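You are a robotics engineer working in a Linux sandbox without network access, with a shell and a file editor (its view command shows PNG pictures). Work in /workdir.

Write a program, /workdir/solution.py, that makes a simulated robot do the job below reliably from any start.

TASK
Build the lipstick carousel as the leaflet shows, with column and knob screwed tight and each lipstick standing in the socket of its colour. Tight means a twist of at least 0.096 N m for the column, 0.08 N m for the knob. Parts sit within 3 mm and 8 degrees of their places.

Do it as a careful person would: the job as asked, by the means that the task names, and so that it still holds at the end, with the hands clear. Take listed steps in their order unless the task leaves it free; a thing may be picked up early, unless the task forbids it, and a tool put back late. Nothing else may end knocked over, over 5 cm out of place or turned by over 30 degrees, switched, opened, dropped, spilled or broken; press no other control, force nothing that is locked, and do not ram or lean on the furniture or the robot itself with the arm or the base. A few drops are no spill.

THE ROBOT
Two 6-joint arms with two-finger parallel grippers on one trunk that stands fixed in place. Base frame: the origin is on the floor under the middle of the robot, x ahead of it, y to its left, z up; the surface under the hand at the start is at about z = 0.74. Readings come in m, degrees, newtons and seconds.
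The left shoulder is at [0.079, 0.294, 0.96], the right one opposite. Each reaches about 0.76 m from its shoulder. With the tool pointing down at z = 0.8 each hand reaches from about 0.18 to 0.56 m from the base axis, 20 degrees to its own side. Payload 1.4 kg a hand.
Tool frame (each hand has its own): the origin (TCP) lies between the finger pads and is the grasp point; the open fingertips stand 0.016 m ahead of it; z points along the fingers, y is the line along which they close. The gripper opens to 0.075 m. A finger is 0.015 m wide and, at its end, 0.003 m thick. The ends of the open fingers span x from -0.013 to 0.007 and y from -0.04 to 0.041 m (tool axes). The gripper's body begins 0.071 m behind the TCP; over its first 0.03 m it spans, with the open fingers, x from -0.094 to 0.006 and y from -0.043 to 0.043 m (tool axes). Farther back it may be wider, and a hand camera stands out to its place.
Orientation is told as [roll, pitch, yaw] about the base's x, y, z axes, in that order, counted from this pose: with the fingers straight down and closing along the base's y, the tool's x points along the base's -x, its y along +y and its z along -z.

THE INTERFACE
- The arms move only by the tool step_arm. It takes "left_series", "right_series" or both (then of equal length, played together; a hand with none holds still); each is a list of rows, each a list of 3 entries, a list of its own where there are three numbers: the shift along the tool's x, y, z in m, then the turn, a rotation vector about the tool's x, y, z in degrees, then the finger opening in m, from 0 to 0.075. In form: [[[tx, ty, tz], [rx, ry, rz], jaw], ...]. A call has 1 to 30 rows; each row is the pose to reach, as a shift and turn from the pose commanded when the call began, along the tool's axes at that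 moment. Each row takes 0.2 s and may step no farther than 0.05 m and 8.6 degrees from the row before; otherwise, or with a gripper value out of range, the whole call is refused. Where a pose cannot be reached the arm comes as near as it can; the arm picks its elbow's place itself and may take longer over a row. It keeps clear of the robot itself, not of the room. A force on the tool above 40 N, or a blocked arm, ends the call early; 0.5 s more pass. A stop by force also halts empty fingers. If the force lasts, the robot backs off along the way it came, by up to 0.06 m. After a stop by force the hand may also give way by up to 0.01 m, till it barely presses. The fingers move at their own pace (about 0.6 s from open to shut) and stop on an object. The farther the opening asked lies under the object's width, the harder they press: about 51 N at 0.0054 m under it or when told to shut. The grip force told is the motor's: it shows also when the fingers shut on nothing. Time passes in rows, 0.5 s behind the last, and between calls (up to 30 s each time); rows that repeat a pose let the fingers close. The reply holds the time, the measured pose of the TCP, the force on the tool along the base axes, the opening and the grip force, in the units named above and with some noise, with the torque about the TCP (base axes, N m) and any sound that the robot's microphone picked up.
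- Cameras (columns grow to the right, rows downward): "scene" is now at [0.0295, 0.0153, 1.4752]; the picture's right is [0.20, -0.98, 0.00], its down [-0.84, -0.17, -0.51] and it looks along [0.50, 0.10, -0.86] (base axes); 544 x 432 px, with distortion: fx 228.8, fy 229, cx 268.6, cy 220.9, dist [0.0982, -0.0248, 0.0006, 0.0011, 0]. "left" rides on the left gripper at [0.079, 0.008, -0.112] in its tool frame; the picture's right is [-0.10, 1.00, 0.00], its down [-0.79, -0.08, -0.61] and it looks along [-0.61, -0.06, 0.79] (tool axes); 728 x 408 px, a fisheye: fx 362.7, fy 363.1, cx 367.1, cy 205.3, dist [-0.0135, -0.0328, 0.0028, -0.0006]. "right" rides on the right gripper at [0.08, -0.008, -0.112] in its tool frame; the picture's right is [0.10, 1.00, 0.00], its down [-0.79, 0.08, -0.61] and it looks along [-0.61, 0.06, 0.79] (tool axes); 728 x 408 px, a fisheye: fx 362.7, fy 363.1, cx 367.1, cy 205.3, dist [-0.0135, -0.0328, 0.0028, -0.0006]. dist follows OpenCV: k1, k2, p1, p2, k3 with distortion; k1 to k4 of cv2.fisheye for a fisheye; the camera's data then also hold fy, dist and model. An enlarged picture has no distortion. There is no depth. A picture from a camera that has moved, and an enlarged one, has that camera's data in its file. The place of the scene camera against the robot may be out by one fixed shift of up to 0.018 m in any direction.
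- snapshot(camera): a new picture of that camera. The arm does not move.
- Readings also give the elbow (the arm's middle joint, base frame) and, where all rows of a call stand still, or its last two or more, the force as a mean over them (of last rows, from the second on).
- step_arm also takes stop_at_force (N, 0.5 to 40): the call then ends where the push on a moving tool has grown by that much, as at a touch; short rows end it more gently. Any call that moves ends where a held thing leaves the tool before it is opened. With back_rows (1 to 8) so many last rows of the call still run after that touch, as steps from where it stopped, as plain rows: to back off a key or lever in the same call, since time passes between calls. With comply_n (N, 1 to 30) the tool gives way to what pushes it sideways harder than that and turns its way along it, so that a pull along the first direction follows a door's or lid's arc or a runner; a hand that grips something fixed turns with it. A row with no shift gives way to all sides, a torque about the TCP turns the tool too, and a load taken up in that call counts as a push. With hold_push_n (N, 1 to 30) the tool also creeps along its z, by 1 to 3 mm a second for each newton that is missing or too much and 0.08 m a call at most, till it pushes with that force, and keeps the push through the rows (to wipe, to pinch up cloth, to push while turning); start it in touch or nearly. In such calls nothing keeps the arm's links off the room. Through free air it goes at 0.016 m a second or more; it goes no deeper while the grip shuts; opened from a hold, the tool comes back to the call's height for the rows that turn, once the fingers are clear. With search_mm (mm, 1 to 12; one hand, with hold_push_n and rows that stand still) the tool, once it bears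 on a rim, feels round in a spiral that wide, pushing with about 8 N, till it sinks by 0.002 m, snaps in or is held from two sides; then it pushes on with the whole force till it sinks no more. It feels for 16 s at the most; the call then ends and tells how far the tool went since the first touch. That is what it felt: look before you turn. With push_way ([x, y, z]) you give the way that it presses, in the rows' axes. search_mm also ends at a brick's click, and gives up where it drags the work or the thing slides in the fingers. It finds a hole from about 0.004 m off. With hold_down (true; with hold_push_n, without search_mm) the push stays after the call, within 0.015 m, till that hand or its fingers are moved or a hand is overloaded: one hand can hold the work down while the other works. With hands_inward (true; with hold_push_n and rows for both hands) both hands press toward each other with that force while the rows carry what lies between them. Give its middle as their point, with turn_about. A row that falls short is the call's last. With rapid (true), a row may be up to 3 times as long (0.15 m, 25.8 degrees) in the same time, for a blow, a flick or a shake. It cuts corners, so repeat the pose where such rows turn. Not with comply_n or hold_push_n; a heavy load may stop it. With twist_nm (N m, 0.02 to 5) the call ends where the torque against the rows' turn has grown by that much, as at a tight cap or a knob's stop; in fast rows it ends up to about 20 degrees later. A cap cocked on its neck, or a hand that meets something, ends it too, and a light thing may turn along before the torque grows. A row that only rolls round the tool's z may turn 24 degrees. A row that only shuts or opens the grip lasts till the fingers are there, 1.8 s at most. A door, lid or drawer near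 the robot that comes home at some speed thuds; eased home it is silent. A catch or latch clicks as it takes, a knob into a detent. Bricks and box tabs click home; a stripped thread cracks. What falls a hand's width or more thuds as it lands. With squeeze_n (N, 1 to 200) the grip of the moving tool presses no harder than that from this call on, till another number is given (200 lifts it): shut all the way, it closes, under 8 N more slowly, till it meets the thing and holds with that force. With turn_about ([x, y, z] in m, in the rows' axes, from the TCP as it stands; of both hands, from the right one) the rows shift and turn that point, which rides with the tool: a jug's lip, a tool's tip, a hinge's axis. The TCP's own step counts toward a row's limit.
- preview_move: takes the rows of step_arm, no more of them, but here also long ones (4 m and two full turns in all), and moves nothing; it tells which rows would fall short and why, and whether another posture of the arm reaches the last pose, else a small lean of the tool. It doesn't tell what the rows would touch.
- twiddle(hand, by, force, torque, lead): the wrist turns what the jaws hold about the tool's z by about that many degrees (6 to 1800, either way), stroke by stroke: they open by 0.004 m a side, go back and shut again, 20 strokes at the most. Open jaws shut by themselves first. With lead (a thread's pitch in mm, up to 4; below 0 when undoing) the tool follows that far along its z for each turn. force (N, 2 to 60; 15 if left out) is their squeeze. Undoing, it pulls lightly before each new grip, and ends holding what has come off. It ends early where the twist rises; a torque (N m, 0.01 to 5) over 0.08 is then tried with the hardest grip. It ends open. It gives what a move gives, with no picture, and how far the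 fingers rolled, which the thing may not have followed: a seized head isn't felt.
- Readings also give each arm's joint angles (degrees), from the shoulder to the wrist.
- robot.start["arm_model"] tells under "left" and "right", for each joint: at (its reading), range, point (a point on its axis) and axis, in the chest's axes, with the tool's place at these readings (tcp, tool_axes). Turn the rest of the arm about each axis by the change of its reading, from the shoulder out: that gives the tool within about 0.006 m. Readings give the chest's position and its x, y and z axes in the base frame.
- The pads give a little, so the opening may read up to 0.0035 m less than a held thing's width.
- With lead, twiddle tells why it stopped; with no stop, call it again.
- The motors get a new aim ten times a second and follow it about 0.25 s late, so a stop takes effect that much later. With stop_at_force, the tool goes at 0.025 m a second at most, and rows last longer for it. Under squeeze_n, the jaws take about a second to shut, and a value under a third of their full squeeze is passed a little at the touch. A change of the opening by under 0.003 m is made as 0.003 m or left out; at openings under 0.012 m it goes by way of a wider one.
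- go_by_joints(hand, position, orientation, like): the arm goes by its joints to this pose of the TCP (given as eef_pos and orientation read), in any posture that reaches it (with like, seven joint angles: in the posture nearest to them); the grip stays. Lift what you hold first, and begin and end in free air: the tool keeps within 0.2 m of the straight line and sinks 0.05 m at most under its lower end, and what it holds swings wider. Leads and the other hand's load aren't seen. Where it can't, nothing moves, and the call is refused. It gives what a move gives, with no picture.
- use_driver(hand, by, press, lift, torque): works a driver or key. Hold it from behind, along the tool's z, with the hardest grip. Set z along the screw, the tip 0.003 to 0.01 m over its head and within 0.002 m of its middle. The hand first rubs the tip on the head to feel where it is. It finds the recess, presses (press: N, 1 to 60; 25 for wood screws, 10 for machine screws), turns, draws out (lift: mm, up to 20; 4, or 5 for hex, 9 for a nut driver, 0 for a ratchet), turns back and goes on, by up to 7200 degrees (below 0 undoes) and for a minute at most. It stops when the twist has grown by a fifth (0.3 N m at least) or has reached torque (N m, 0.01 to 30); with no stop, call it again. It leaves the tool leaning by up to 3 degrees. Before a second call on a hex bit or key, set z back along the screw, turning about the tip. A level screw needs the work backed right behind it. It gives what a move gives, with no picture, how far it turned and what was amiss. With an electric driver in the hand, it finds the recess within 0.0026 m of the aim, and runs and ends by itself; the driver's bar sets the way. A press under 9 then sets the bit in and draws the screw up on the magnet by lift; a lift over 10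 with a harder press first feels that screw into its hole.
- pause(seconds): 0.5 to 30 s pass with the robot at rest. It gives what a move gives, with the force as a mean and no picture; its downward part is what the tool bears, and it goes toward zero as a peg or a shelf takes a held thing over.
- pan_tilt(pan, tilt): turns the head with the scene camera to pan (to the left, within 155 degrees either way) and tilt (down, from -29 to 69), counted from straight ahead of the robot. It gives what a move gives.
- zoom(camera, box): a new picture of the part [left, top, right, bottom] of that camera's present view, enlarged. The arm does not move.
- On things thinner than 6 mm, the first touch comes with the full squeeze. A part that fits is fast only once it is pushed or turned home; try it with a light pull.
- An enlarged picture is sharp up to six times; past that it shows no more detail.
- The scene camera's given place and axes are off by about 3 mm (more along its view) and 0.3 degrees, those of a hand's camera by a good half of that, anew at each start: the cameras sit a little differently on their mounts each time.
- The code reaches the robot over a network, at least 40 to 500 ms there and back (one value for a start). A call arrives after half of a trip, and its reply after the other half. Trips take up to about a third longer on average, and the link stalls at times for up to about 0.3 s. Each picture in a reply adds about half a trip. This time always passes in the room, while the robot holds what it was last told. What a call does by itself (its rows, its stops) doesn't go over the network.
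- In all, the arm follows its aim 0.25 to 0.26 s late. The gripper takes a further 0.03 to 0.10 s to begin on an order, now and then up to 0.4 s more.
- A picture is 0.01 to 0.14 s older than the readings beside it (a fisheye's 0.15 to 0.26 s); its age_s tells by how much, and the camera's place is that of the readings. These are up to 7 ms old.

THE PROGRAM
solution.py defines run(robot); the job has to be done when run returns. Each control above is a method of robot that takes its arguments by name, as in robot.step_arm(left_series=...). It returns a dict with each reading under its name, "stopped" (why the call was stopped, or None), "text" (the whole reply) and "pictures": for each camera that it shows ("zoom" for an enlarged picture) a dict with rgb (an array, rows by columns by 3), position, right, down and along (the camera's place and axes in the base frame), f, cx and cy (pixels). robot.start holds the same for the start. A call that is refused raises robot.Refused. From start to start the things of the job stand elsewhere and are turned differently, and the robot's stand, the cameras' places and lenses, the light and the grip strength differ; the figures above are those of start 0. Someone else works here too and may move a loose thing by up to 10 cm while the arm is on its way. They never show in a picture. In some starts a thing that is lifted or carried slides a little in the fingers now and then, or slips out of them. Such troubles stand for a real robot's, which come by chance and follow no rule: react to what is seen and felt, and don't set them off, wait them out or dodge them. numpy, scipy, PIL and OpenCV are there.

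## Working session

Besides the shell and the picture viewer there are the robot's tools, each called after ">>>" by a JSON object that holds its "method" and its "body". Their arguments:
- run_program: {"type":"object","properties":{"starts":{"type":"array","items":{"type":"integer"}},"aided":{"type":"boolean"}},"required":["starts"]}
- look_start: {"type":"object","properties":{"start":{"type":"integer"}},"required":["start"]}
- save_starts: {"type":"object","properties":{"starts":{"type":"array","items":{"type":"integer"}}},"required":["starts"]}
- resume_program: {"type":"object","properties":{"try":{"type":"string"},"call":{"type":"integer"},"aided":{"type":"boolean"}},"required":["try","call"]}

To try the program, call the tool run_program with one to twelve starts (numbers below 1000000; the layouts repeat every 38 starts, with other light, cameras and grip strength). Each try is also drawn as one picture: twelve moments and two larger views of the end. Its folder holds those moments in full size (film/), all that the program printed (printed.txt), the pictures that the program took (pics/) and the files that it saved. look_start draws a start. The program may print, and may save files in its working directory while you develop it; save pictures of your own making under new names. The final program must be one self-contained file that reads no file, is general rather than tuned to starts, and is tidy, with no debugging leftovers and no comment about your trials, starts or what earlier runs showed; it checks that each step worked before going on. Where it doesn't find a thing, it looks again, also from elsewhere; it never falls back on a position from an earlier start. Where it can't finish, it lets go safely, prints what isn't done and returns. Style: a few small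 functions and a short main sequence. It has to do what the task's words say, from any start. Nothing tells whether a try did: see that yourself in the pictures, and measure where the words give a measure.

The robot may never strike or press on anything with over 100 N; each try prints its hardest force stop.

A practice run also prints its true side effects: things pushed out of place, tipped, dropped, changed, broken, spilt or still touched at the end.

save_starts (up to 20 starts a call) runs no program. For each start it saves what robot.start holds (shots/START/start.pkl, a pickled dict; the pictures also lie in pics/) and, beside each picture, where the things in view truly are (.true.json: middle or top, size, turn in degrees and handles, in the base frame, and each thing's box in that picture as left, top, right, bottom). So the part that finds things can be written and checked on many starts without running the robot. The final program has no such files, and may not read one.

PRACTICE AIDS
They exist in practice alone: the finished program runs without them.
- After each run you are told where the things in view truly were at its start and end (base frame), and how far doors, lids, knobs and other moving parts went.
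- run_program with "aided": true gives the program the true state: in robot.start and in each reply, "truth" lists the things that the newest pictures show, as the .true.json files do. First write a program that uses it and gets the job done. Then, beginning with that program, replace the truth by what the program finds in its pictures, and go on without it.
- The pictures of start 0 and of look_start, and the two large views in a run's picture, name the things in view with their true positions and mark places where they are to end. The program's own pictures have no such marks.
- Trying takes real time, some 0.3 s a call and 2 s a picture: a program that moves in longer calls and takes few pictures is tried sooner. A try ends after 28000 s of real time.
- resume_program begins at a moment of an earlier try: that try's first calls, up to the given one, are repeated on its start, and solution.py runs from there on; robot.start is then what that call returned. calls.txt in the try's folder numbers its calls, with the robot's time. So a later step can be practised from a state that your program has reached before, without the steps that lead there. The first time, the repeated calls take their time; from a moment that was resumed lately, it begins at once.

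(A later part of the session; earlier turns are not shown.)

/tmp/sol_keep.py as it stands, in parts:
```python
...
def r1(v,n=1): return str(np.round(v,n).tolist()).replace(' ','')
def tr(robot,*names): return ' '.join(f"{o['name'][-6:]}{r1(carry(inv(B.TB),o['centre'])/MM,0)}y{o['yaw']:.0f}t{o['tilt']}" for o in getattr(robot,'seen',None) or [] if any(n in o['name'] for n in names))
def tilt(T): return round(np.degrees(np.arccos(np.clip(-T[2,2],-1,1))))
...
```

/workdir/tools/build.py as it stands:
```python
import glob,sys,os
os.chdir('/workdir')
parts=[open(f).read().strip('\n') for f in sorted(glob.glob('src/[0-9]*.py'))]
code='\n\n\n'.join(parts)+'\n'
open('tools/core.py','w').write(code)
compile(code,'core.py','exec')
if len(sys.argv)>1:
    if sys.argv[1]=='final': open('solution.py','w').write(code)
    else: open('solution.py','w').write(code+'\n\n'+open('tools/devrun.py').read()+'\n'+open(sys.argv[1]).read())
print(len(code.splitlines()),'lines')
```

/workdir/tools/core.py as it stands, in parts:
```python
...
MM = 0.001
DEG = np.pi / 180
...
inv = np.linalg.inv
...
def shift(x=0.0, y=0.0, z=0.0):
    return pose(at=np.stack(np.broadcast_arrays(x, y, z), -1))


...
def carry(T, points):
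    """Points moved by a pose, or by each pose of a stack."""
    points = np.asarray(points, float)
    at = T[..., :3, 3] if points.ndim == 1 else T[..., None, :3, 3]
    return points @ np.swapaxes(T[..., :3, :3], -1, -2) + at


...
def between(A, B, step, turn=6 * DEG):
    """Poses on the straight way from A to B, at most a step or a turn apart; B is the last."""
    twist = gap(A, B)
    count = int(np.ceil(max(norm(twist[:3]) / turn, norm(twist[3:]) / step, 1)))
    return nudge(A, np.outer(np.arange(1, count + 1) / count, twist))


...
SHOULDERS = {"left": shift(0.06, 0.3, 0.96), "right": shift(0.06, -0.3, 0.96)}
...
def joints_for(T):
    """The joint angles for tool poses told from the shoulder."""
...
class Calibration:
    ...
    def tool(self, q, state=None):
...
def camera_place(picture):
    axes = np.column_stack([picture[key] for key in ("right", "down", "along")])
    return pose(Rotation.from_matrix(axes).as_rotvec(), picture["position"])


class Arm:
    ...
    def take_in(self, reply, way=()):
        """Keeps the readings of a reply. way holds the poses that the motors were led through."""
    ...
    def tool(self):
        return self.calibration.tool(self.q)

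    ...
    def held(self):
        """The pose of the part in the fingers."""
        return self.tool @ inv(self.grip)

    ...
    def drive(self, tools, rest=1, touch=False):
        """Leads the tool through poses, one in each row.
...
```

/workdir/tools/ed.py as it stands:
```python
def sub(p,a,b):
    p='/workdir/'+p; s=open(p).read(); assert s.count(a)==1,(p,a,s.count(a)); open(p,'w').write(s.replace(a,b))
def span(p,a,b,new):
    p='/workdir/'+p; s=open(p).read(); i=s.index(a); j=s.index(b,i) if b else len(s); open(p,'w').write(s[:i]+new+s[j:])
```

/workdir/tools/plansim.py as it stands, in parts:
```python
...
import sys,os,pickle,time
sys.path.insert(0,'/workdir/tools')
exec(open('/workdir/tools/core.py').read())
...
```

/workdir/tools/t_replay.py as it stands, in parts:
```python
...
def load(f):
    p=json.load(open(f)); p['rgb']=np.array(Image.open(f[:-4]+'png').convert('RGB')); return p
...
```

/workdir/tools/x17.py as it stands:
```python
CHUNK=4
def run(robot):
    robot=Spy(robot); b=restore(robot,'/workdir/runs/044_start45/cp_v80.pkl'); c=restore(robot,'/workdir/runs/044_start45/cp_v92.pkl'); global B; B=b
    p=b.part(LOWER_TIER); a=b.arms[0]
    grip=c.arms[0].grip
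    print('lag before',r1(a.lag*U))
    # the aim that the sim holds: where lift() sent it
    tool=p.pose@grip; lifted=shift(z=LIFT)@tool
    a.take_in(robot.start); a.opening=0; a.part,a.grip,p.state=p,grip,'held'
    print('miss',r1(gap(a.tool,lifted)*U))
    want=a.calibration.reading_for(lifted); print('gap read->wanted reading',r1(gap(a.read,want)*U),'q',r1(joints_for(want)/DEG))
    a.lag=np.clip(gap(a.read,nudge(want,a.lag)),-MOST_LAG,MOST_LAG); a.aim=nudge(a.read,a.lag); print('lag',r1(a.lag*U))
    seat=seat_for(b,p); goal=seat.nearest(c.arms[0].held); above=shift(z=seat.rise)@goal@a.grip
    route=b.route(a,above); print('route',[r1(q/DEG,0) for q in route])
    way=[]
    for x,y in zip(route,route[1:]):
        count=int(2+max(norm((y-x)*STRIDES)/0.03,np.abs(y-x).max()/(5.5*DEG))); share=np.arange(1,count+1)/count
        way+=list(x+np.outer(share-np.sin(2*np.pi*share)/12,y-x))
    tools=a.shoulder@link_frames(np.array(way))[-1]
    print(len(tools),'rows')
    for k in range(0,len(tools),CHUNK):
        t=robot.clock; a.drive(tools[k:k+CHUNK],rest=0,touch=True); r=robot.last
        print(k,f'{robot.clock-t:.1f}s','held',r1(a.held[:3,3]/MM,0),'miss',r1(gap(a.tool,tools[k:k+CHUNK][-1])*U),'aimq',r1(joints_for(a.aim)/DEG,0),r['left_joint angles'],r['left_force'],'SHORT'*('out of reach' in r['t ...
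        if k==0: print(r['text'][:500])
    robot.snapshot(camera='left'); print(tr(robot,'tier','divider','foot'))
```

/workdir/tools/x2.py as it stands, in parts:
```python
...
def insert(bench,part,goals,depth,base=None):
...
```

```bash
cd /workdir; export PYTHONPATH=$PYTHONPATH:/workdir/tools OMP_NUM_THREADS=1; python - <<'E'
import pickle
s=pickle.load(open('/workdir/shots/7/start.pkl','rb'))
m=s['arm_model']['left']; print(m['range'], m['at'])
E
python - <<'E'
import sys; sys.path.insert(0,'/workdir/tools')
from ed import *
sub('/workdir/tools/x17.py',"        if k==0: print(r['text'][:500])\n","        robot.snapshot(camera='left'); print('    ',tr(robot,'lower tier'),'belief',r1((a.held@p.kind.middle)[:3,3]/MM,0),180-tilt(a.held),r1(a.width/MM))\n")
sub('/workdir/tools/x17.py',"CHUNK=4","CHUNK=2")
E
python tools/build.py tools/x17.py
```

```text
[[-148.0, 173.0], [-88.0, 118.0], [0.0, 0.0], [2.0, 175.0], [-88.0, 88.0], [2.0, 178.0], [-118.0, 118.0]] [-8.85, 6.94, 0.0, 93.47, 79.47, 90.36, -8.66]
2392 linesTraceback (most recent call last):
  File "<stdin>", line 3, in <module>
  File "/workdir/tools/ed.py", line 2, in sub
    p='/workdir/'+p; s=open(p).read(); assert s.count(a)==1,(p,a,s.count(a)); open(p,'w').write(s.replace(a,b))
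                       ~~~~^^^
FileNotFoundError: [Errno 2] No such file or directory: '/workdir//workdir/tools/x17.py'
```

>>> {"method": "resume_program", "body": {"try": "044_start45", "call": 85, "aided": true}}

```text
start 45: the program ran to its end; ended at 219 s after 5 calls; force stops 0; side effects: carousel tray is still touched; picture: runs/048_start45/film.png
truly, at the start (base frame, m): bearing ring middle [0.51, -0.06, 0.756], turned 95.0 degrees; lower tier middle [0.681, 0.075, 0.767], turned -24.0 degrees; divider middle [0.598, -0.078, 0.782], turned -45.0 degrees; divider middle [0.577, -0.099, 0.782], turned -45.0 degrees; divider middle [0.556, -0.12, 0.782], turned -45.0 degrees; divider middle [0.535, -0.141, 0.782], turned -45.0 degrees; upper tier middle [0.296, -0.475, 0.762], turned -22.0 degrees; lipstick middle [0.294, -0.295, 0.788], turned -118.0 degrees; lipstick middle [0.444, 0.029, 0.75], turned 45.0 degrees; lipstick middle [0.224, -0.377, 0.788], turned 154.0 degrees; lipstick middle [0.337, -0.211, 0.788], turned 149.0 degrees; lipstick middle [0.199, -0.194, 0.75], turned -133.0 degrees; column middle [0.271, -0.193, 0.764], turned -9.0 degrees; knob middle [0.466, -0.278, 0.766], turned 135.0 degrees; carousel foot middle [0.438, -0.17, 0.785], turned -135.0 degrees; carousel board middle [0.438, -0.17, 0.752], turned -135.0 degrees
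truly, at the end (base frame, m): bearing ring middle [0.439, -0.17, 0.772], turned 84.0 degrees; lower tier middle [0.437, -0.169, 0.856], turned -108.0 degrees; divider middle [0.597, -0.078, 0.782], turned -45.0 degrees; divider middle [0.576, -0.1, 0.782], turned -45.0 degrees; divider middle [0.556, -0.12, 0.782], turned -45.0 degrees; divider middle [0.535, -0.141, 0.782], turned -45.0 degrees; upper tier middle [0.296, -0.475, 0.762], turned -22.0 degrees; lipstick middle [0.294, -0.295, 0.788], turned -118.0 degrees; lipstick middle [0.444, 0.029, 0.75], turned 45.0 degrees; lipstick middle [0.224, -0.377, 0.788], turned 154.0 degrees; lipstick middle [0.337, -0.211, 0.788], turned 149.0 degrees; lipstick middle [0.199, -0.194, 0.75], turned -133.0 degrees; column middle [0.271, -0.193, 0.764], turned -9.0 degrees; knob middle [0.466, -0.278, 0.766], turned 135.0 degrees; carousel foot middle [0.439, -0.17, 0.785], turned -135.0 degrees; carousel board middle [0.438, -0.17, 0.752], turned -135.0 degrees
lag before [0.1,-0.4,0.3,1.1,0.2,0.5]
miss [0.6,-0.8,0.6,-0.1,3.5,6.1]
gap read->wanted reading [-0.2,-1.0,0.6,2.3,2.6,5.9] q [-23.8,78.0,-63.0,-57.2,21.0,17.6]
lag [-0.0,-1.2,0.8,3.4,2.8,6.4]
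route ['[-24.0,69.0,-45.0,-70.0,20.0,18.0]', '[-28.0,59.0,-44.0,-58.0,4.0,0.0]', '[-41.0,52.0,-34.0,-63.0,-24.0,-19.0]', '[-43.0,52.0,-25.0,-67.0,-32.0,-32.0]']
16 rows
0 213.6s held [8.0,272.0,105.0] miss [-0.4,1.5,-0.4,-1.8,-5.6,-9.8] aimq [-28.0,72.0,-68.0,-44.0,8.0,2.0] [27.6, 74.0, 0.0, 17.2, 47.7, 96.9, 1.8] [-3.0, 1.2, -0.2] 
clock: 213.6
left_eef_pos: [0.6395, 0.0184, 0.8782]
left_orientation: [5.3, -41.3, -25.1]
left_force: [-3.0, 1.2, -0.2]
left_torque: [-0.03, -0.02, 0.02]
left_gripper_width: 0.0273
left_finger_force: 31.9
left_joint angles: [27.6, 74.0, 0.0, 17.2, 47.7, 96.9, 1.8]
left_elbow: [0.3028, 0.173, 1.0331]
right_eef_pos: [0.2475, -0.3039, 1.0328]
right_orientation: [0.3, -21.9, 2.0]
right_force: [-0.7, 0.5, 0.0]
right_torque: [0.0, -0.01, -0.05]
right_gripper_width: 0.0591
right_finger_force: 0.0
right
4 1.7s held [25.0,173.0,122.0] miss [-0.7,1.7,-0.4,-1.3,-2.9,-11.5] aimq [-34.0,64.0,-55.0,-49.0,-5.0,-8.0] [33.6, 62.8, 0.0, 36.0, 39.5, 84.4, -7.8] [-7.1, 5.0, -2.4] 
8 1.8s held [19.0,39.0,127.0] miss [-0.6,-0.3,-0.3,4.5,-2.8,0.0] aimq [-42.0,57.0,-44.0,-54.0,-22.0,-19.0] [41.8, 56.9, 0.0, 47.0, 35.8, 67.6, -19.5] [-2.9, 2.6, -2.8] 
12 1.5s held [-5.0,4.0,87.0] miss [-0.4,-0.4,-0.4,4.5,-3.9,-3.3] aimq [-44.0,55.0,-32.0,-60.0,-30.0,-33.0] [43.7, 54.9, 0.0, 58.6, 31.3, 59.5, -33.1] [-4.3, 4.0, -2.1] 
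r tier[-1.0,0.0,104.0]y-108t8 ivider[47.0,177.0,30.0]y-45t3 ivider[48.0,147.0,30.0]y-45t3 ivider[48.0,119.0,30.0]y-45t0 ivider[48.0,89.0,30.0]y-45t0 r tier[115.0,-316.0,10.0]y-22t10 l foot[1.0,1.0,33.0]y-135t0
```

```bash
cd /workdir; export PYTHONPATH=$PYTHONPATH:/workdir/tools OMP_NUM_THREADS=1; python - <<'E'
from ed import *
sub('tools/x17.py',"        if k==0: print(r['text'][:500])\n","        if k<9: robot.snapshot(camera='left'); print('    ',tr(robot,'lower tier','divider')[:120],'belief',r1((a.held@p.kind.middle)[:3,3]/MM,0),180-tilt(a.held),r1(a.width/MM))\n")
sub('tools/x17.py',"CHUNK=4","CHUNK=1")
E
python tools/build.py tools/x17.py
```

```text
2392 lines
```

>>> {"method": "resume_program", "body": {"try": "044_start45", "call": 85, "aided": true}}

```text
start 45: the program ran to its end; ended at 230 s after 26 calls; force stops 0; side effects: carousel tray is still touched; picture: runs/049_start45/film.png
truly, at the start (base frame, m): bearing ring middle [0.51, -0.06, 0.756], turned 95.0 degrees; lower tier middle [0.681, 0.075, 0.767], turned -24.0 degrees; divider middle [0.598, -0.078, 0.782], turned -45.0 degrees; divider middle [0.577, -0.099, 0.782], turned -45.0 degrees; divider middle [0.556, -0.12, 0.782], turned -45.0 degrees; divider middle [0.535, -0.141, 0.782], turned -45.0 degrees; upper tier middle [0.296, -0.475, 0.762], turned -22.0 degrees; lipstick middle [0.294, -0.295, 0.788], turned -118.0 degrees; lipstick middle [0.444, 0.029, 0.75], turned 45.0 degrees; lipstick middle [0.224, -0.377, 0.788], turned 154.0 degrees; lipstick middle [0.337, -0.211, 0.788], turned 149.0 degrees; lipstick middle [0.199, -0.194, 0.75], turned -133.0 degrees; column middle [0.271, -0.193, 0.764], turned -9.0 degrees; knob middle [0.466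, -0.278, 0.766], turned 135.0 degrees; carousel foot middle [0.438, -0.17, 0.785], turned -135.0 degrees; carousel board middle [0.438, -0.17, 0.752], turned -135.0 degrees
truly, at the end (base frame, m): bearing ring middle [0.439, -0.17, 0.772], turned 84.0 degrees; lower tier middle [0.437, -0.167, 0.855], turned -113.0 degrees; divider middle [0.598, -0.078, 0.782], turned -45.0 degrees; divider middle [0.577, -0.099, 0.782], turned -45.0 degrees; divider middle [0.556, -0.12, 0.782], turned -45.0 degrees; divider middle [0.535, -0.141, 0.782], turned -45.0 degrees; upper tier middle [0.296, -0.475, 0.762], turned -22.0 degrees; lipstick middle [0.294, -0.295, 0.788], turned -118.0 degrees; lipstick middle [0.444, 0.029, 0.75], turned 45.0 degrees; lipstick middle [0.224, -0.377, 0.788], turned 154.0 degrees; lipstick middle [0.337, -0.211, 0.788], turned 149.0 degrees; lipstick middle [0.199, -0.194, 0.75], turned -133.0 degrees; column middle [0.271, -0.193, 0.764], turned -9.0 degrees; knob middle [0.466, -0.278, 0.766], turned 135.0 degrees; carousel foot middle [0.439, -0.17, 0.785], turned -135.0 degrees; carousel board middle [0.438, -0.17, 0.752], turned -135.0 degrees
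7 ivider[48.0,178.0,30.0]y-45t0 ivider[48.0,148.0,30.0]y-45t0 ivider[48.0,119.0,30.0]y-45t0 belief [11.0,243.0,128.0] 5 27.5
6 1.0s held [20.0,215.0,117.0] miss [-0.6,1.9,-0.5,-3.3,-3.0,-10.3] aimq [-31.0,66.0,-60.0,-47.0,0.0,-4.0] [31.1, 65.9, 0.0, 30.7, 41.8, 89.7, -3.9] [-8.3, 6.3, -2.1] 
     r tier[3.0,209.0,99.0]y-61t9 ivider[48.0,178.0,30.0]y-45t0 ivider[48.0,148.0,30.0]y-45t0 ivider[48.0,119.0,30.0]y-45t0 i belief [21.0,214.0,132.0] 4 27.5
7 1.3s held [20.0,172.0,109.0] miss [0.1,-0.3,-0.4,2.9,-1.8,1.0] aimq [-34.0,64.0,-55.0,-49.0,-5.0,-8.0] [33.6, 64.2, 0.0, 35.0, 41.3, 84.2, -7.5] [-6.3, 3.8, -2.3] 
     r tier[21.0,171.0,120.0]y-70t6 ivider[48.0,178.0,30.0]y-45t0 ivider[48.0,148.0,30.0]y-45t0 ivider[48.0,119.0,30.0]y-45t0 belief [21.0,172.0,124.0] 5 27.5
8 1.3s held [23.0,123.0,118.0] miss [-0.2,-0.2,-0.7,3.5,-0.9,-2.5] aimq [-37.0,61.0,-51.0,-51.0,-11.0,-12.0] [36.7, 60.8, 0.0, 40.3, 38.8, 78.6, -11.5] [-2.3, 2.2, -1.5] 
     r tier[28.0,122.0,133.0]y-80t4 ivider[48.0,178.0,30.0]y-45t0 ivider[48.0,148.0,30.0]y-45t0 ivider[48.0,119.0,30.0]y-45t0 belief [24.0,123.0,132.0] 4 27.5
9 1.5s held [24.0,83.0,124.0] miss [-0.3,0.0,-0.7,2.7,-1.9,-3.2] aimq [-39.0,59.0,-48.0,-53.0,-16.0,-15.0] [39.1, 59.0, 0.0, 43.1, 37.3, 73.4, -15.1] [-5.7, 5.3, -2.3] 
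10 1.0s held [23.0,55.0,125.0] miss [-0.4,-0.1,-0.7,2.5,-2.1,-1.2] aimq [-41.0,58.0,-46.0,-54.0,-20.0,-18.0] [40.8, 58.0, 0.0, 45.0, 36.4, 70.0, -17.6] [-7.2, 5.3, -2.8] 
11 0.9s held [20.0,38.0,130.0] miss [-0.6,0.0,-0.8,3.9,-2.4,-2.9] aimq [-42.0,57.0,-44.0,-54.0,-22.0,-19.0] [41.9, 56.4, 0.0, 47.3, 35.4, 67.9, -19.2] [9.5, -6.7, -0.5] 
12 0.9s held [17.0,33.0,124.0] miss [-0.7,0.1,-0.6,3.5,-3.2,-4.6] aimq [-42.0,57.0,-42.0,-55.0,-23.0,-21.0] [42.2, 56.3, 0.0, 48.8, 35.0, 66.5, -21.7] [7.4, -6.1, -0.5] 
13 0.9s held [9.0,21.0,109.0] miss [-0.5,0.1,-0.5,3.6,-2.6,-4.5] aimq [-43.0,56.0,-38.0,-57.0,-26.0,-26.0] [42.8, 55.6, 0.0, 52.8, 33.3, 63.7, -26.1] [0.1, 0.4, -1.9] 
14 0.9s held [0.0,9.0,94.0] miss [-0.3,0.1,-0.7,4.3,-3.1,-3.6] aimq [-43.0,55.0,-34.0,-59.0,-29.0,-31.0] [43.4, 54.6, 0.0, 58.0, 30.7, 61.0, -30.4] [6.6, -5.3, -1.5] 
15 0.8s held [-4.0,4.0,87.0] miss [-0.5,0.2,-0.7,4.0,-3.6,-3.5] aimq [-44.0,55.0,-32.0,-60.0,-30.0,-33.0] [43.7, 54.4, 0.0, 59.7, 29.9, 59.8, -32.8] [8.0, -5.9, -1.4] 
r tier[-3.0,1.0,103.0]y-113t1 ivider[48.0,178.0,30.0]y-45t0 ivider[48.0,148.0,30.0]y-45t0 ivider[48.0,119.0,30.0]y-45t0 ivider[48.0,89.0,30.0]y-45t0 r tier[115.0,-316.0,10.0]y-22t10 l foot[1.0,1.0,33.0]y-135t0
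```

```bash
cd /workdir; head -22 runs/049_start45/printed.txt | cut -c1-230 | sed 's/ivider[^ ]* //g'
```

```text
lag before [0.1,-0.4,0.3,1.1,0.2,0.5]
miss [0.6,-0.8,0.6,-0.1,3.5,6.1]
gap read->wanted reading [-0.2,-1.0,0.6,2.3,2.6,5.9] q [-23.8,78.0,-63.0,-57.2,21.0,17.6]
lag [-0.0,-1.2,0.8,3.4,2.8,6.4]
route ['[-24.0,69.0,-45.0,-70.0,20.0,18.0]', '[-28.0,59.0,-44.0,-58.0,4.0,0.0]', '[-41.0,52.0,-34.0,-63.0,-24.0,-19.0]', '[-43.0,52.0,-25.0,-67.0,-32.0,-32.0]']
16 rows
0 212.9s held [-4.0,332.0,33.0] miss [0.4,-0.9,-0.3,4.0,-2.6,4.9] aimq [-24.0,78.0,-65.0,-55.0,20.0,16.0] [24.4, 81.6, 0.0, 18.7, 39.7, 108.7, 15.4] [0.2, -0.4, -3.5] 
     r tier[-5.0,336.0,61.0]y-27t1  belief [-3.0,333.0,48.0] 3 27.5
1 1.1s held [4.0,312.0,54.0] miss [0.2,0.2,-0.2,-0.1,-1.6,0.6] aimq [-26.0,76.0,-66.0,-52.0,16.0,11.0] [25.5, 78.6, 0.0, 19.7, 41.0, 105.0, 11.4] [-2.4, 1.2, -1.7] 
     r tier[-7.0,311.0,68.0]y-34t4  belief [5.0,312.0,69.0] 3 27.5
2 1.5s held [4.0,287.0,75.0] miss [0.3,-0.1,-0.1,1.6,-2.1,2.1] aimq [-27.0,74.0,-67.0,-48.0,11.0,6.0] [26.7, 74.5, 0.0, 22.5, 43.2, 100.3, 6.0] [-3.7, 2.4, -1.0] 
     r tier[-2.0,288.0,90.0]y-42t5  belief [5.0,287.0,90.0] 5 27.5
3 1.1s held [7.0,269.0,97.0] miss [-0.1,0.7,-0.3,-0.8,-3.0,-2.6] aimq [-28.0,72.0,-68.0,-44.0,8.0,2.0] [27.8, 73.4, 0.0, 19.7, 46.7, 97.0, 2.0] [3.3, -1.4, -2.4] 
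     r tier[1.0,269.0,109.0]y-48t6  belief [8.0,269.0,112.0] 5 27.5
4 1.1s held [7.0,257.0,108.0] miss [-0.1,0.8,-0.1,-1.5,-1.5,-4.5] aimq [-28.0,71.0,-69.0,-43.0,6.0,-0.0] [28.2, 72.9, 0.0, 17.9, 49.0, 95.1, -0.2] [-3.9, 2.5, -0.3] 
     r tier[8.0,261.0,121.0]y-52t6  belief [9.0,257.0,123.0] 6 27.5
5 1.1s held [10.0,244.0,113.0] miss [-0.3,1.1,-0.4,0.1,-4.8,-8.2] aimq [-29.0,69.0,-64.0,-45.0,4.0,-2.0] [29.2, 68.5, 0.0, 26.0, 45.0, 92.9, -1.8] [-3.1, 1.6, -1.2] 
     r tier[-1.0,241.0,112.0]y-55t7 belief [11.0,243.0,128.0] 5 27.5
6 1.0s held [20.0,215.0,117.0] miss [-0.6,1.9,-0.5,-3.3,-3.0,-10.3] aimq [-31.0,66.0,-60.0,-47.0,0.0,-4.0] [31.1, 65.9, 0.0, 30.7, 41.8, 89.7, -3.9] [-8.3, 6.3, -2.1] 
     r tier[3.0,209.0,99.0]y-61t9 i belief [21.0,214.0,132.0] 4 27.5
7 1.3s held [20.0,172.0,109.0] miss [0.1,-0.3,-0.4,2.9,-1.8,1.0] aimq [-34.0,64.0,-55.0,-49.0,-5.0,-8.0] [33.6, 64.2, 0.0, 35.0, 41.3, 84.2, -7.5] [-6.3, 3.8, -2.3] 
     r tier[21.0,171.0,120.0]y-70t6 belief [21.0,172.0,124.0] 5 27.5
```

```bash
cd /workdir; export PYTHONPATH=$PYTHONPATH:/workdir/tools OMP_NUM_THREADS=1; python - <<'E'
from ed import *
s=open('/workdir/tools/x17.py').read()
s=s[:s.index("    for k in range(0,len(tools),CHUNK)")]+'''    def poll(n):
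        for _ in range(n):
            r=robot.snapshot(camera='left'); a.take_in(r); t=[o for o in r['truth'] if o['name']=='lower tier']
            print('   ',r['clock'],r['left_joint angles'],'bel',r1((a.held@p.kind.middle)[:3,3]/MM,0),t and r1(carry(inv(b.TB),t[0]['centre'])/MM,0),r['pictures']['left'].get('age_s'),r['left_force'])
    poll(2)
    for ks in ([0,1,2],[3,4],[5],[6],[7,8]):
        a.drive(tools[ks],rest=0,touch=True); r=robot.last
        print(ks,r['clock'],r['left_joint angles'],'aimq',r1(joints_for(a.aim)/DEG,0),'bel',r1((a.held@p.kind.middle)[:3,3]/MM,0)); poll(5)
'''
open('/workdir/tools/x17.py','w').write(s)
E
python tools/build.py tools/x17.py
```

```text
2392 lines
```

>>> {"method": "resume_program", "body": {"try": "044_start45", "call": 85, "aided": true}}

```text
start 45: the program crashed; ended at 212 s after 1 calls; force stops 0; side effects: carousel tray is still touched; picture: runs/050_start45/film.png
truly, at the start (base frame, m): bearing ring middle [0.51, -0.06, 0.756], turned 95.0 degrees; lower tier middle [0.681, 0.075, 0.767], turned -24.0 degrees; divider middle [0.598, -0.078, 0.782], turned -45.0 degrees; divider middle [0.577, -0.099, 0.782], turned -45.0 degrees; divider middle [0.556, -0.12, 0.782], turned -45.0 degrees; divider middle [0.535, -0.141, 0.782], turned -45.0 degrees; upper tier middle [0.296, -0.475, 0.762], turned -22.0 degrees; lipstick middle [0.294, -0.295, 0.788], turned -118.0 degrees; lipstick middle [0.444, 0.029, 0.75], turned 45.0 degrees; lipstick middle [0.224, -0.377, 0.788], turned 154.0 degrees; lipstick middle [0.337, -0.211, 0.788], turned 149.0 degrees; lipstick middle [0.199, -0.194, 0.75], turned -133.0 degrees; column middle [0.271, -0.193, 0.764], turned -9.0 degrees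; knob middle [0.466, -0.278, 0.766], turned 135.0 degrees; carousel foot middle [0.438, -0.17, 0.785], turned -135.0 degrees; carousel board middle [0.438, -0.17, 0.752], turned -135.0 degrees
truly, at the end (base frame, m): bearing ring middle [0.439, -0.17, 0.772], turned 84.0 degrees; lower tier middle [0.67, 0.079, 0.794], turned -24.0 degrees; divider middle [0.598, -0.078, 0.782], turned -45.0 degrees; divider middle [0.577, -0.099, 0.782], turned -45.0 degrees; divider middle [0.556, -0.12, 0.782], turned -45.0 degrees; divider middle [0.535, -0.141, 0.782], turned -45.0 degrees; upper tier middle [0.296, -0.475, 0.762], turned -22.0 degrees; lipstick middle [0.294, -0.295, 0.788], turned -118.0 degrees; lipstick middle [0.444, 0.029, 0.75], turned 45.0 degrees; lipstick middle [0.224, -0.377, 0.788], turned 154.0 degrees; lipstick middle [0.337, -0.211, 0.788], turned 149.0 degrees; lipstick middle [0.199, -0.194, 0.75], turned -133.0 degrees; column middle [0.271, -0.193, 0.764], turned -9.0 degrees; knob middle [0.466, -0.278, 0.766], turned 135.0 degrees; carousel foot middle [0.439, -0.17, 0.785], turned -135.0 degrees; carousel board middle [0.438, -0.17, 0.752], turned -135.0 degrees
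lag before [0.1,-0.4,0.3,1.1,0.2,0.5]
miss [0.6,-0.8,0.6,-0.1,3.5,6.1]
gap read->wanted reading [-0.2,-1.0,0.6,2.3,2.6,5.9] q [-23.8,78.0,-63.0,-57.2,21.0,17.6]
lag [-0.0,-1.2,0.8,3.4,2.8,6.4]
route ['[-24.0,69.0,-45.0,-70.0,20.0,18.0]', '[-28.0,59.0,-44.0,-58.0,4.0,0.0]', '[-41.0,52.0,-34.0,-63.0,-24.0,-19.0]', '[-43.0,52.0,-25.0,-67.0,-32.0,-32.0]']
16 rows
Traceback (most recent call last):
  File "solution.py", line 2591, in run
    poll(2)
    ~~~~^^^
  File "solution.py", line 2589, in poll
    r=robot.snapshot(camera='left'); a.take_in(r); t=[o for o in r['truth'] if o['name']=='lower tier']
                                     ~~~~~~~~~^^^
  File "solution.py", line 1151, in take_in
    read = pose(at=reply[self.side + "_eef_pos"])
                   ~~~~~^^^^^^^^^^^^^^^^^^^^^^^^
KeyError: 'left_eef_pos'
```

```bash
cd /workdir; tail -n +7 runs/050_start45/printed.txt | cut -c1-200
```

```text
Traceback (most recent call last):
  File "solution.py", line 2591, in run
    poll(2)
    ~~~~^^^
  File "solution.py", line 2589, in poll
    r=robot.snapshot(camera='left'); a.take_in(r); t=[o for o in r['truth'] if o['name']=='lower tier']
                                     ~~~~~~~~~^^^
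  File "solution.py", line 1151, in take_in
    read = pose(at=reply[self.side + "_eef_pos"])
                   ~~~~~^^^^^^^^^^^^^^^^^^^^^^^^
KeyError: 'left_eef_pos'
```

```bash
cd /workdir; export PYTHONPATH=$PYTHONPATH:/workdir/tools OMP_NUM_THREADS=1; python - <<'E'
from ed import *
sub('tools/x17.py',"a.take_in(r); t=","pic=r['pictures']['left']; rd=inv(SHOULDERS['left'])@camera_place(pic)@inv(M0); q=joints_for(rd); H=a.calibration.tool(q)@inv(a.grip); t=")
sub('tools/x17.py',"print('   ',r['clock'],r['left_joint angles'],'bel',r1((a.held@p.kind.middle)[:3,3]/MM,0),t and r1(carry(inv(b.TB),t[0]['centre'])/MM,0),r['pictures']['left'].get('age_s'),r['left_force'])","print('   ',r.get('clock'),r1(q/DEG),'bel',r1((H@p.kind.middle)[:3,3]/MM,0),t and r1(carry(inv(b.TB),t[0]['centre'])/MM,0),pic.get('age_s'))")
sub('tools/x17.py',"    poll(2)\n","    M0=inv(SHOULDERS['left']@a.read)@camera_place(robot.snapshot(camera='left')['pictures']['left'])\n    poll(2)\n")
E
python tools/build.py tools/x17.py
```

```text
2392 lines
```

>>> {"method": "resume_program", "body": {"try": "044_start45", "call": 85, "aided": true}}

```text
start 45: the program ran to its end; ended at 224 s after 33 calls; force stops 0; side effects: carousel tray is still touched; picture: runs/051_start45/film.png
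truly, at the start (base frame, m): bearing ring middle [0.51, -0.06, 0.756], turned 95.0 degrees; lower tier middle [0.681, 0.075, 0.767], turned -24.0 degrees; divider middle [0.598, -0.078, 0.782], turned -45.0 degrees; divider middle [0.577, -0.099, 0.782], turned -45.0 degrees; divider middle [0.556, -0.12, 0.782], turned -45.0 degrees; divider middle [0.535, -0.141, 0.782], turned -45.0 degrees; upper tier middle [0.296, -0.475, 0.762], turned -22.0 degrees; lipstick middle [0.294, -0.295, 0.788], turned -118.0 degrees; lipstick middle [0.444, 0.029, 0.75], turned 45.0 degrees; lipstick middle [0.224, -0.377, 0.788], turned 154.0 degrees; lipstick middle [0.337, -0.211, 0.788], turned 149.0 degrees; lipstick middle [0.199, -0.194, 0.75], turned -133.0 degrees; column middle [0.271, -0.193, 0.764], turned -9.0 degrees; knob middle [0.466, -0.278, 0.766], turned 135.0 degrees; carousel foot middle [0.438, -0.17, 0.785], turned -135.0 degrees; carousel board middle [0.438, -0.17, 0.752], turned -135.0 degrees
truly, at the end (base frame, m): bearing ring middle [0.439, -0.17, 0.772], turned 84.0 degrees; lower tier middle [0.545, -0.103, 0.887], turned -80.0 degrees; divider middle [0.598, -0.078, 0.782], turned -45.0 degrees; divider middle [0.577, -0.099, 0.782], turned -45.0 degrees; divider middle [0.556, -0.12, 0.782], turned -45.0 degrees; divider middle [0.535, -0.141, 0.782], turned -45.0 degrees; upper tier middle [0.296, -0.475, 0.762], turned -22.0 degrees; lipstick middle [0.294, -0.295, 0.788], turned -118.0 degrees; lipstick middle [0.444, 0.029, 0.75], turned 45.0 degrees; lipstick middle [0.224, -0.377, 0.788], turned 154.0 degrees; lipstick middle [0.337, -0.211, 0.788], turned 149.0 degrees; lipstick middle [0.199, -0.194, 0.75], turned -133.0 degrees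; column middle [0.271, -0.193, 0.764], turned -9.0 degrees; knob middle [0.466, -0.278, 0.766], turned 135.0 degrees; carousel foot middle [0.439, -0.17, 0.785], turned -135.0 degrees; carousel board middle [0.438, -0.17, 0.752], turned -135.0 degrees
.0,91.0] [-3.0,290.0,87.0] 0.222
    None [-26.6,78.7,-76.2,-42.2,10.3,6.1] bel [5.0,289.0,91.0] [-3.0,290.0,87.0] 0.199
    None [-26.6,78.7,-76.2,-42.2,10.3,6.1] bel [5.0,289.0,91.0] [-3.0,290.0,87.0] 0.207
[3, 4] 216.4 [28.3, 72.1, 0.0, 20.0, 48.5, 95.2, -0.4] aimq [-28.0,71.0,-69.0,-43.0,6.0,-0.0] bel [6.0,258.0,120.0]
    None [-28.5,73.6,-73.6,-39.8,5.2,-0.2] bel [7.0,257.0,122.0] [-1.0,257.0,117.0] 0.213
    None [-28.5,73.5,-73.4,-39.9,5.2,-0.2] bel [7.0,256.0,122.0] [-1.0,257.0,117.0] 0.21
    None [-28.5,73.3,-72.9,-40.1,5.2,-0.2] bel [7.0,256.0,122.0] [-1.0,257.0,117.0] 0.207
    None [-28.5,73.3,-72.9,-40.1,5.2,-0.2] bel [7.0,256.0,122.0] [-1.0,257.0,117.0] 0.204
    None [-28.5,73.3,-72.9,-40.1,5.2,-0.2] bel [7.0,256.0,122.0] [-1.0,257.0,117.0] 0.201
[5] 218.4 [29.4, 68.1, 0.0, 27.1, 44.3, 93.0, -1.8] aimq [-29.0,69.0,-64.0,-45.0,4.0,-2.0] bel [12.0,241.0,126.0]
    None [-29.5,68.2,-64.0,-45.5,2.9,-1.6] bel [14.0,241.0,132.0] [-6.0,238.0,105.0] 0.22
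    None [-29.5,68.4,-63.9,-45.7,2.9,-1.6] bel [15.0,241.0,130.0] [-6.0,238.0,97.0] 0.22
    None [-29.5,68.5,-63.7,-45.1,2.9,-1.6] bel [12.0,240.0,126.0] [-4.0,238.0,101.0] 0.197
    None [-29.5,68.5,-63.7,-45.1,2.9,-1.6] bel [12.0,240.0,126.0] [1.0,240.0,109.0] 0.208
    None [-29.5,68.5,-63.8,-45.1,2.9,-1.6] bel [12.0,240.0,126.0] [6.0,241.0,118.0] 0.195
[6] 220.3 [31.0, 68.4, 0.0, 26.6, 45.6, 89.4, -4.2] aimq [-31.0,66.0,-60.0,-47.0,0.0,-4.0] bel [16.0,214.0,123.0]
    None [-31.1,68.7,-64.3,-44.1,-0.6,-4.0] bel [17.0,213.0,125.0] [16.0,214.0,121.0] 0.2
    None [-31.2,68.7,-64.4,-43.9,-0.6,-4.0] bel [17.0,212.0,126.0] [16.0,214.0,122.0] 0.21
    None [-31.2,68.7,-64.4,-43.9,-0.6,-4.0] bel [17.0,212.0,125.0] [16.0,214.0,122.0] 0.217
    None [-31.2,68.7,-64.4,-43.9,-0.6,-4.0] bel [17.0,212.0,125.0] [16.0,214.0,122.0] 0.215
    None [-31.2,68.7,-64.4,-43.9,-0.6,-4.0] bel [17.0,212.0,125.0] [16.0,214.0,122.0] 0.222
[7, 8] 222.9 [36.5, 60.8, 0.0, 40.3, 38.8, 78.4, -11.9] aimq [-37.0,61.0,-51.0,-51.0,-11.0,-12.0] bel [24.0,125.0,132.0]
    None [-36.6,60.9,-50.4,-50.9,-11.6,-11.7] bel [25.0,123.0,134.0] [13.0,121.0,111.0] 0.212
    None [-36.6,60.9,-50.4,-50.8,-11.6,-11.7] bel [25.0,123.0,134.0] [20.0,122.0,120.0] 0.219
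    None [-36.6,60.9,-50.3,-50.9,-11.6,-11.7] bel [25.0,123.0,134.0] [25.0,122.0,128.0] 0.196
    None [-36.6,60.8,-50.3,-51.1,-11.6,-11.7] bel [25.0,123.0,136.0] [28.0,123.0,134.0] 0.196
    None [-36.6,60.8,-50.4,-51.1,-11.6,-11.7] bel [26.0,123.0,136.0] [28.0,123.0,135.0] 0.207
```

```bash
cd /workdir; export PYTHONPATH=$PYTHONPATH:/workdir/tools OMP_NUM_THREADS=1; sed -n 7,14p runs/051_start45/printed.txt; python - <<'E'
s=open('/workdir/tools/x17.py').read()
s=s[:s.index("    def poll(n)")]+'''    def poll(n):
        out=[]
        for _ in range(n):
            r=robot.snapshot(camera='left'); pic=r['pictures']['left']; rd=inv(SHOULDERS['left'])@camera_place(pic)@inv(M0); q=joints_for(rd); H=a.calibration.tool(q)@inv(a.grip); t=[o for o in r['truth'] if o['name']=='lower tier']
            out.append(r1((carry(inv(b.TB),t[0]['centre'])-(H@p.kind.middle)[:3,3])/MM,0).replace('.0',''))
        return ' '.join(out)
    M0=inv(SHOULDERS['left']@a.read)@camera_place(robot.snapshot(camera='left')['pictures']['left'])
    def go(name,T):
        t=robot.clock; a.drive(T,rest=0,touch=True); r=robot.last
        print(name,len(T),r['left_joint angles'],'z',r1(a.held[2,3]/MM,0),poll(4))
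    fine=lambda T,step:np.concatenate([between(x,y,step) for x,y in zip([a.tool,*T],T)])
    for ks in ([0,1,2,3,4],[5],[6,7],[8,9,10]): go('slow',fine(tools[ks],6*MM))
    top=a.tool
    for d in ([0,-.1,0],[0,0,0],[-.08,-.08,0],[-.14,-.14,0.0],[-.08,-.08,0],[-.08,-.08,0.1],[-.08,-.08,0]): go('fast '+str(d),between(a.tool,shift(*d)@top,30*MM))
'''
open('/workdir/tools/x17.py','w').write(s)
E
python tools/build.py tools/x17.py
```

```text
    None [-24.0,80.0,-66.3,-55.0,20.6,17.5] bel [-1.0,340.0,44.0] [-12.0,340.0,42.0] 0.225
    None [-24.0,80.0,-66.3,-55.0,20.6,17.5] bel [-1.0,340.0,44.0] [-12.0,340.0,42.0] 0.225
[0, 1, 2] 214.1 [26.6, 76.7, 0.0, 18.0, 45.7, 100.2, 6.0] aimq [-27.0,74.0,-67.0,-48.0,11.0,6.0] bel [4.0,289.0,89.0]
    None [-26.6,78.9,-76.2,-41.8,10.3,6.1] bel [3.0,288.0,87.0] [1.0,291.0,90.0] 0.202
    None [-26.6,78.5,-76.2,-42.2,10.3,6.1] bel [5.0,289.0,93.0] [1.0,291.0,94.0] 0.222
    None [-26.6,78.7,-76.2,-42.2,10.3,6.1] bel [5.0,289.0,91.0] [-3.0,290.0,87.0] 0.222
    None [-26.6,78.7,-76.2,-42.2,10.3,6.1] bel [5.0,289.0,91.0] [-3.0,290.0,87.0] 0.199
    None [-26.6,78.7,-76.2,-42.2,10.3,6.1] bel [5.0,289.0,91.0] [-3.0,290.0,87.0] 0.207
2392 lines
```

>>> {"method": "resume_program", "body": {"try": "044_start45", "call": 85, "aided": true}}

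```text
start 45: the program ran to its end; ended at 247 s after 56 calls; force stops 0; side effects: carousel tray is still touched; picture: runs/052_start45/film.png
truly, at the start (base frame, m): bearing ring middle [0.51, -0.06, 0.756], turned 95.0 degrees; lower tier middle [0.681, 0.075, 0.767], turned -24.0 degrees; divider middle [0.598, -0.078, 0.782], turned -45.0 degrees; divider middle [0.577, -0.099, 0.782], turned -45.0 degrees; divider middle [0.556, -0.12, 0.782], turned -45.0 degrees; divider middle [0.535, -0.141, 0.782], turned -45.0 degrees; upper tier middle [0.296, -0.475, 0.762], turned -22.0 degrees; lipstick middle [0.294, -0.295, 0.788], turned -118.0 degrees; lipstick middle [0.444, 0.029, 0.75], turned 45.0 degrees; lipstick middle [0.224, -0.377, 0.788], turned 154.0 degrees; lipstick middle [0.337, -0.211, 0.788], turned 149.0 degrees; lipstick middle [0.199, -0.194, 0.75], turned -133.0 degrees; column middle [0.271, -0.193, 0.764], turned -9.0 degrees; knob middle [0.466, -0.278, 0.766], turned 135.0 degrees; carousel foot middle [0.438, -0.17, 0.785], turned -135.0 degrees; carousel board middle [0.438, -0.17, 0.752], turned -135.0 degrees
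truly, at the end (base frame, m): bearing ring middle [0.439, -0.17, 0.772], turned 84.0 degrees; lower tier middle [0.381, -0.139, 0.902], turned -94.0 degrees; divider middle [0.598, -0.078, 0.782], turned -45.0 degrees; divider middle [0.577, -0.099, 0.782], turned -45.0 degrees; divider middle [0.556, -0.12, 0.782], turned -45.0 degrees; divider middle [0.535, -0.141, 0.782], turned -45.0 degrees; upper tier middle [0.296, -0.475, 0.762], turned -22.0 degrees; lipstick middle [0.294, -0.295, 0.788], turned -118.0 degrees; lipstick middle [0.444, 0.029, 0.75], turned 45.0 degrees; lipstick middle [0.224, -0.377, 0.788], turned 154.0 degrees; lipstick middle [0.337, -0.211, 0.788], turned 149.0 degrees; lipstick middle [0.199, -0.194, 0.75], turned -133.0 degrees; column middle [0.271, -0.193, 0.764], turned -9.0 degrees; knob middle [0.466, -0.278, 0.766], turned 135.0 degrees; carousel foot middle [0.439, -0.17, 0.785], turned -135.0 degrees; carousel board middle [0.438, -0.17, 0.752], turned -135.0 degrees
lag before [0.1,-0.4,0.3,1.1,0.2,0.5]
miss [0.6,-0.8,0.6,-0.1,3.5,6.1]
gap read->wanted reading [-0.2,-1.0,0.6,2.3,2.6,5.9] q [-23.8,78.0,-63.0,-57.2,21.0,17.6]
lag [-0.0,-1.2,0.8,3.4,2.8,6.4]
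route ['[-24.0,69.0,-45.0,-70.0,20.0,18.0]', '[-28.0,59.0,-44.0,-58.0,4.0,0.0]', '[-41.0,52.0,-34.0,-63.0,-24.0,-19.0]', '[-43.0,52.0,-25.0,-67.0,-32.0,-32.0]']
16 rows
slow 22 [28.1, 72.5, 0.0, 18.9, 49.0, 95.1, -0.3] z 106.0 [-6,1,-3] [-5,1,-3] [-5,1,-3] [-5,1,-3]
slow 4 [29.4, 69.1, 0.0, 26.1, 45.5, 93.0, -1.6] z 104.0 [-7,1,-7] [-4,2,-3] [-4,2,-3] [-4,2,-3]
slow 12 [33.6, 63.0, 0.0, 36.6, 40.1, 84.5, -7.5] z 113.0 [2,3,-3] [2,3,-2] [2,3,-2] [2,3,-2]
slow 21 [40.6, 57.4, 0.0, 45.9, 36.0, 69.6, -17.9] z 127.0 [3,2,-2] [3,2,-2] [3,2,-2] [3,2,-2]
fast [0, -0.1, 0] 4 [51.0, 54.1, 0.0, 51.1, 31.7, 77.2, -10.7] z 133.0 [3,-1,-1] [3,-1,-1] [3,-1,-1] [3,-1,-1]
fast [0, 0, 0] 4 [40.4, 55.6, 0.0, 48.1, 35.4, 70.0, -18.1] z 133.0 [4,2,-1] [4,2,-1] [4,2,-1] [4,2,-1]
fast [-0.08, -0.08, 0] 4 [49.2, 32.6, 0.0, 88.6, 16.3, 76.4, -11.9] z 130.0 [0,-0,-1] [0,-0,-0] [0,-0,-0] [0,-0,-0]
fast [-0.14, -0.14, 0.0] 3 [58.4, 21.5, 0.0, 105.4, 9.3, 83.0, -5.8] z 131.0 [-1,-0,0] [-1,-0,1] [-1,-0,1] [-1,-0,1]
fast [-0.08, -0.08, 0] 3 [49.5, 32.4, 0.0, 88.7, 16.1, 77.0, -11.4] z 132.0 [0,3,-0] [1,2,-0] [1,2,-0] [1,2,-0]
fast [-0.08, -0.08, 0.1] 4 [49.1, 30.8, 0.0, 68.3, 37.9, 76.6, -11.8] z 232.0 [6,-0,-1] [6,-0,-0] [6,-0,-0] [6,-0,-0]
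fast [-0.08, -0.08, 0] 4 [49.3, 32.1, 0.0, 88.9, 16.0, 76.6, -11.7] z 133.0 [1,2,0] [0,1,0] [0,1,0] [0,1,0]
```

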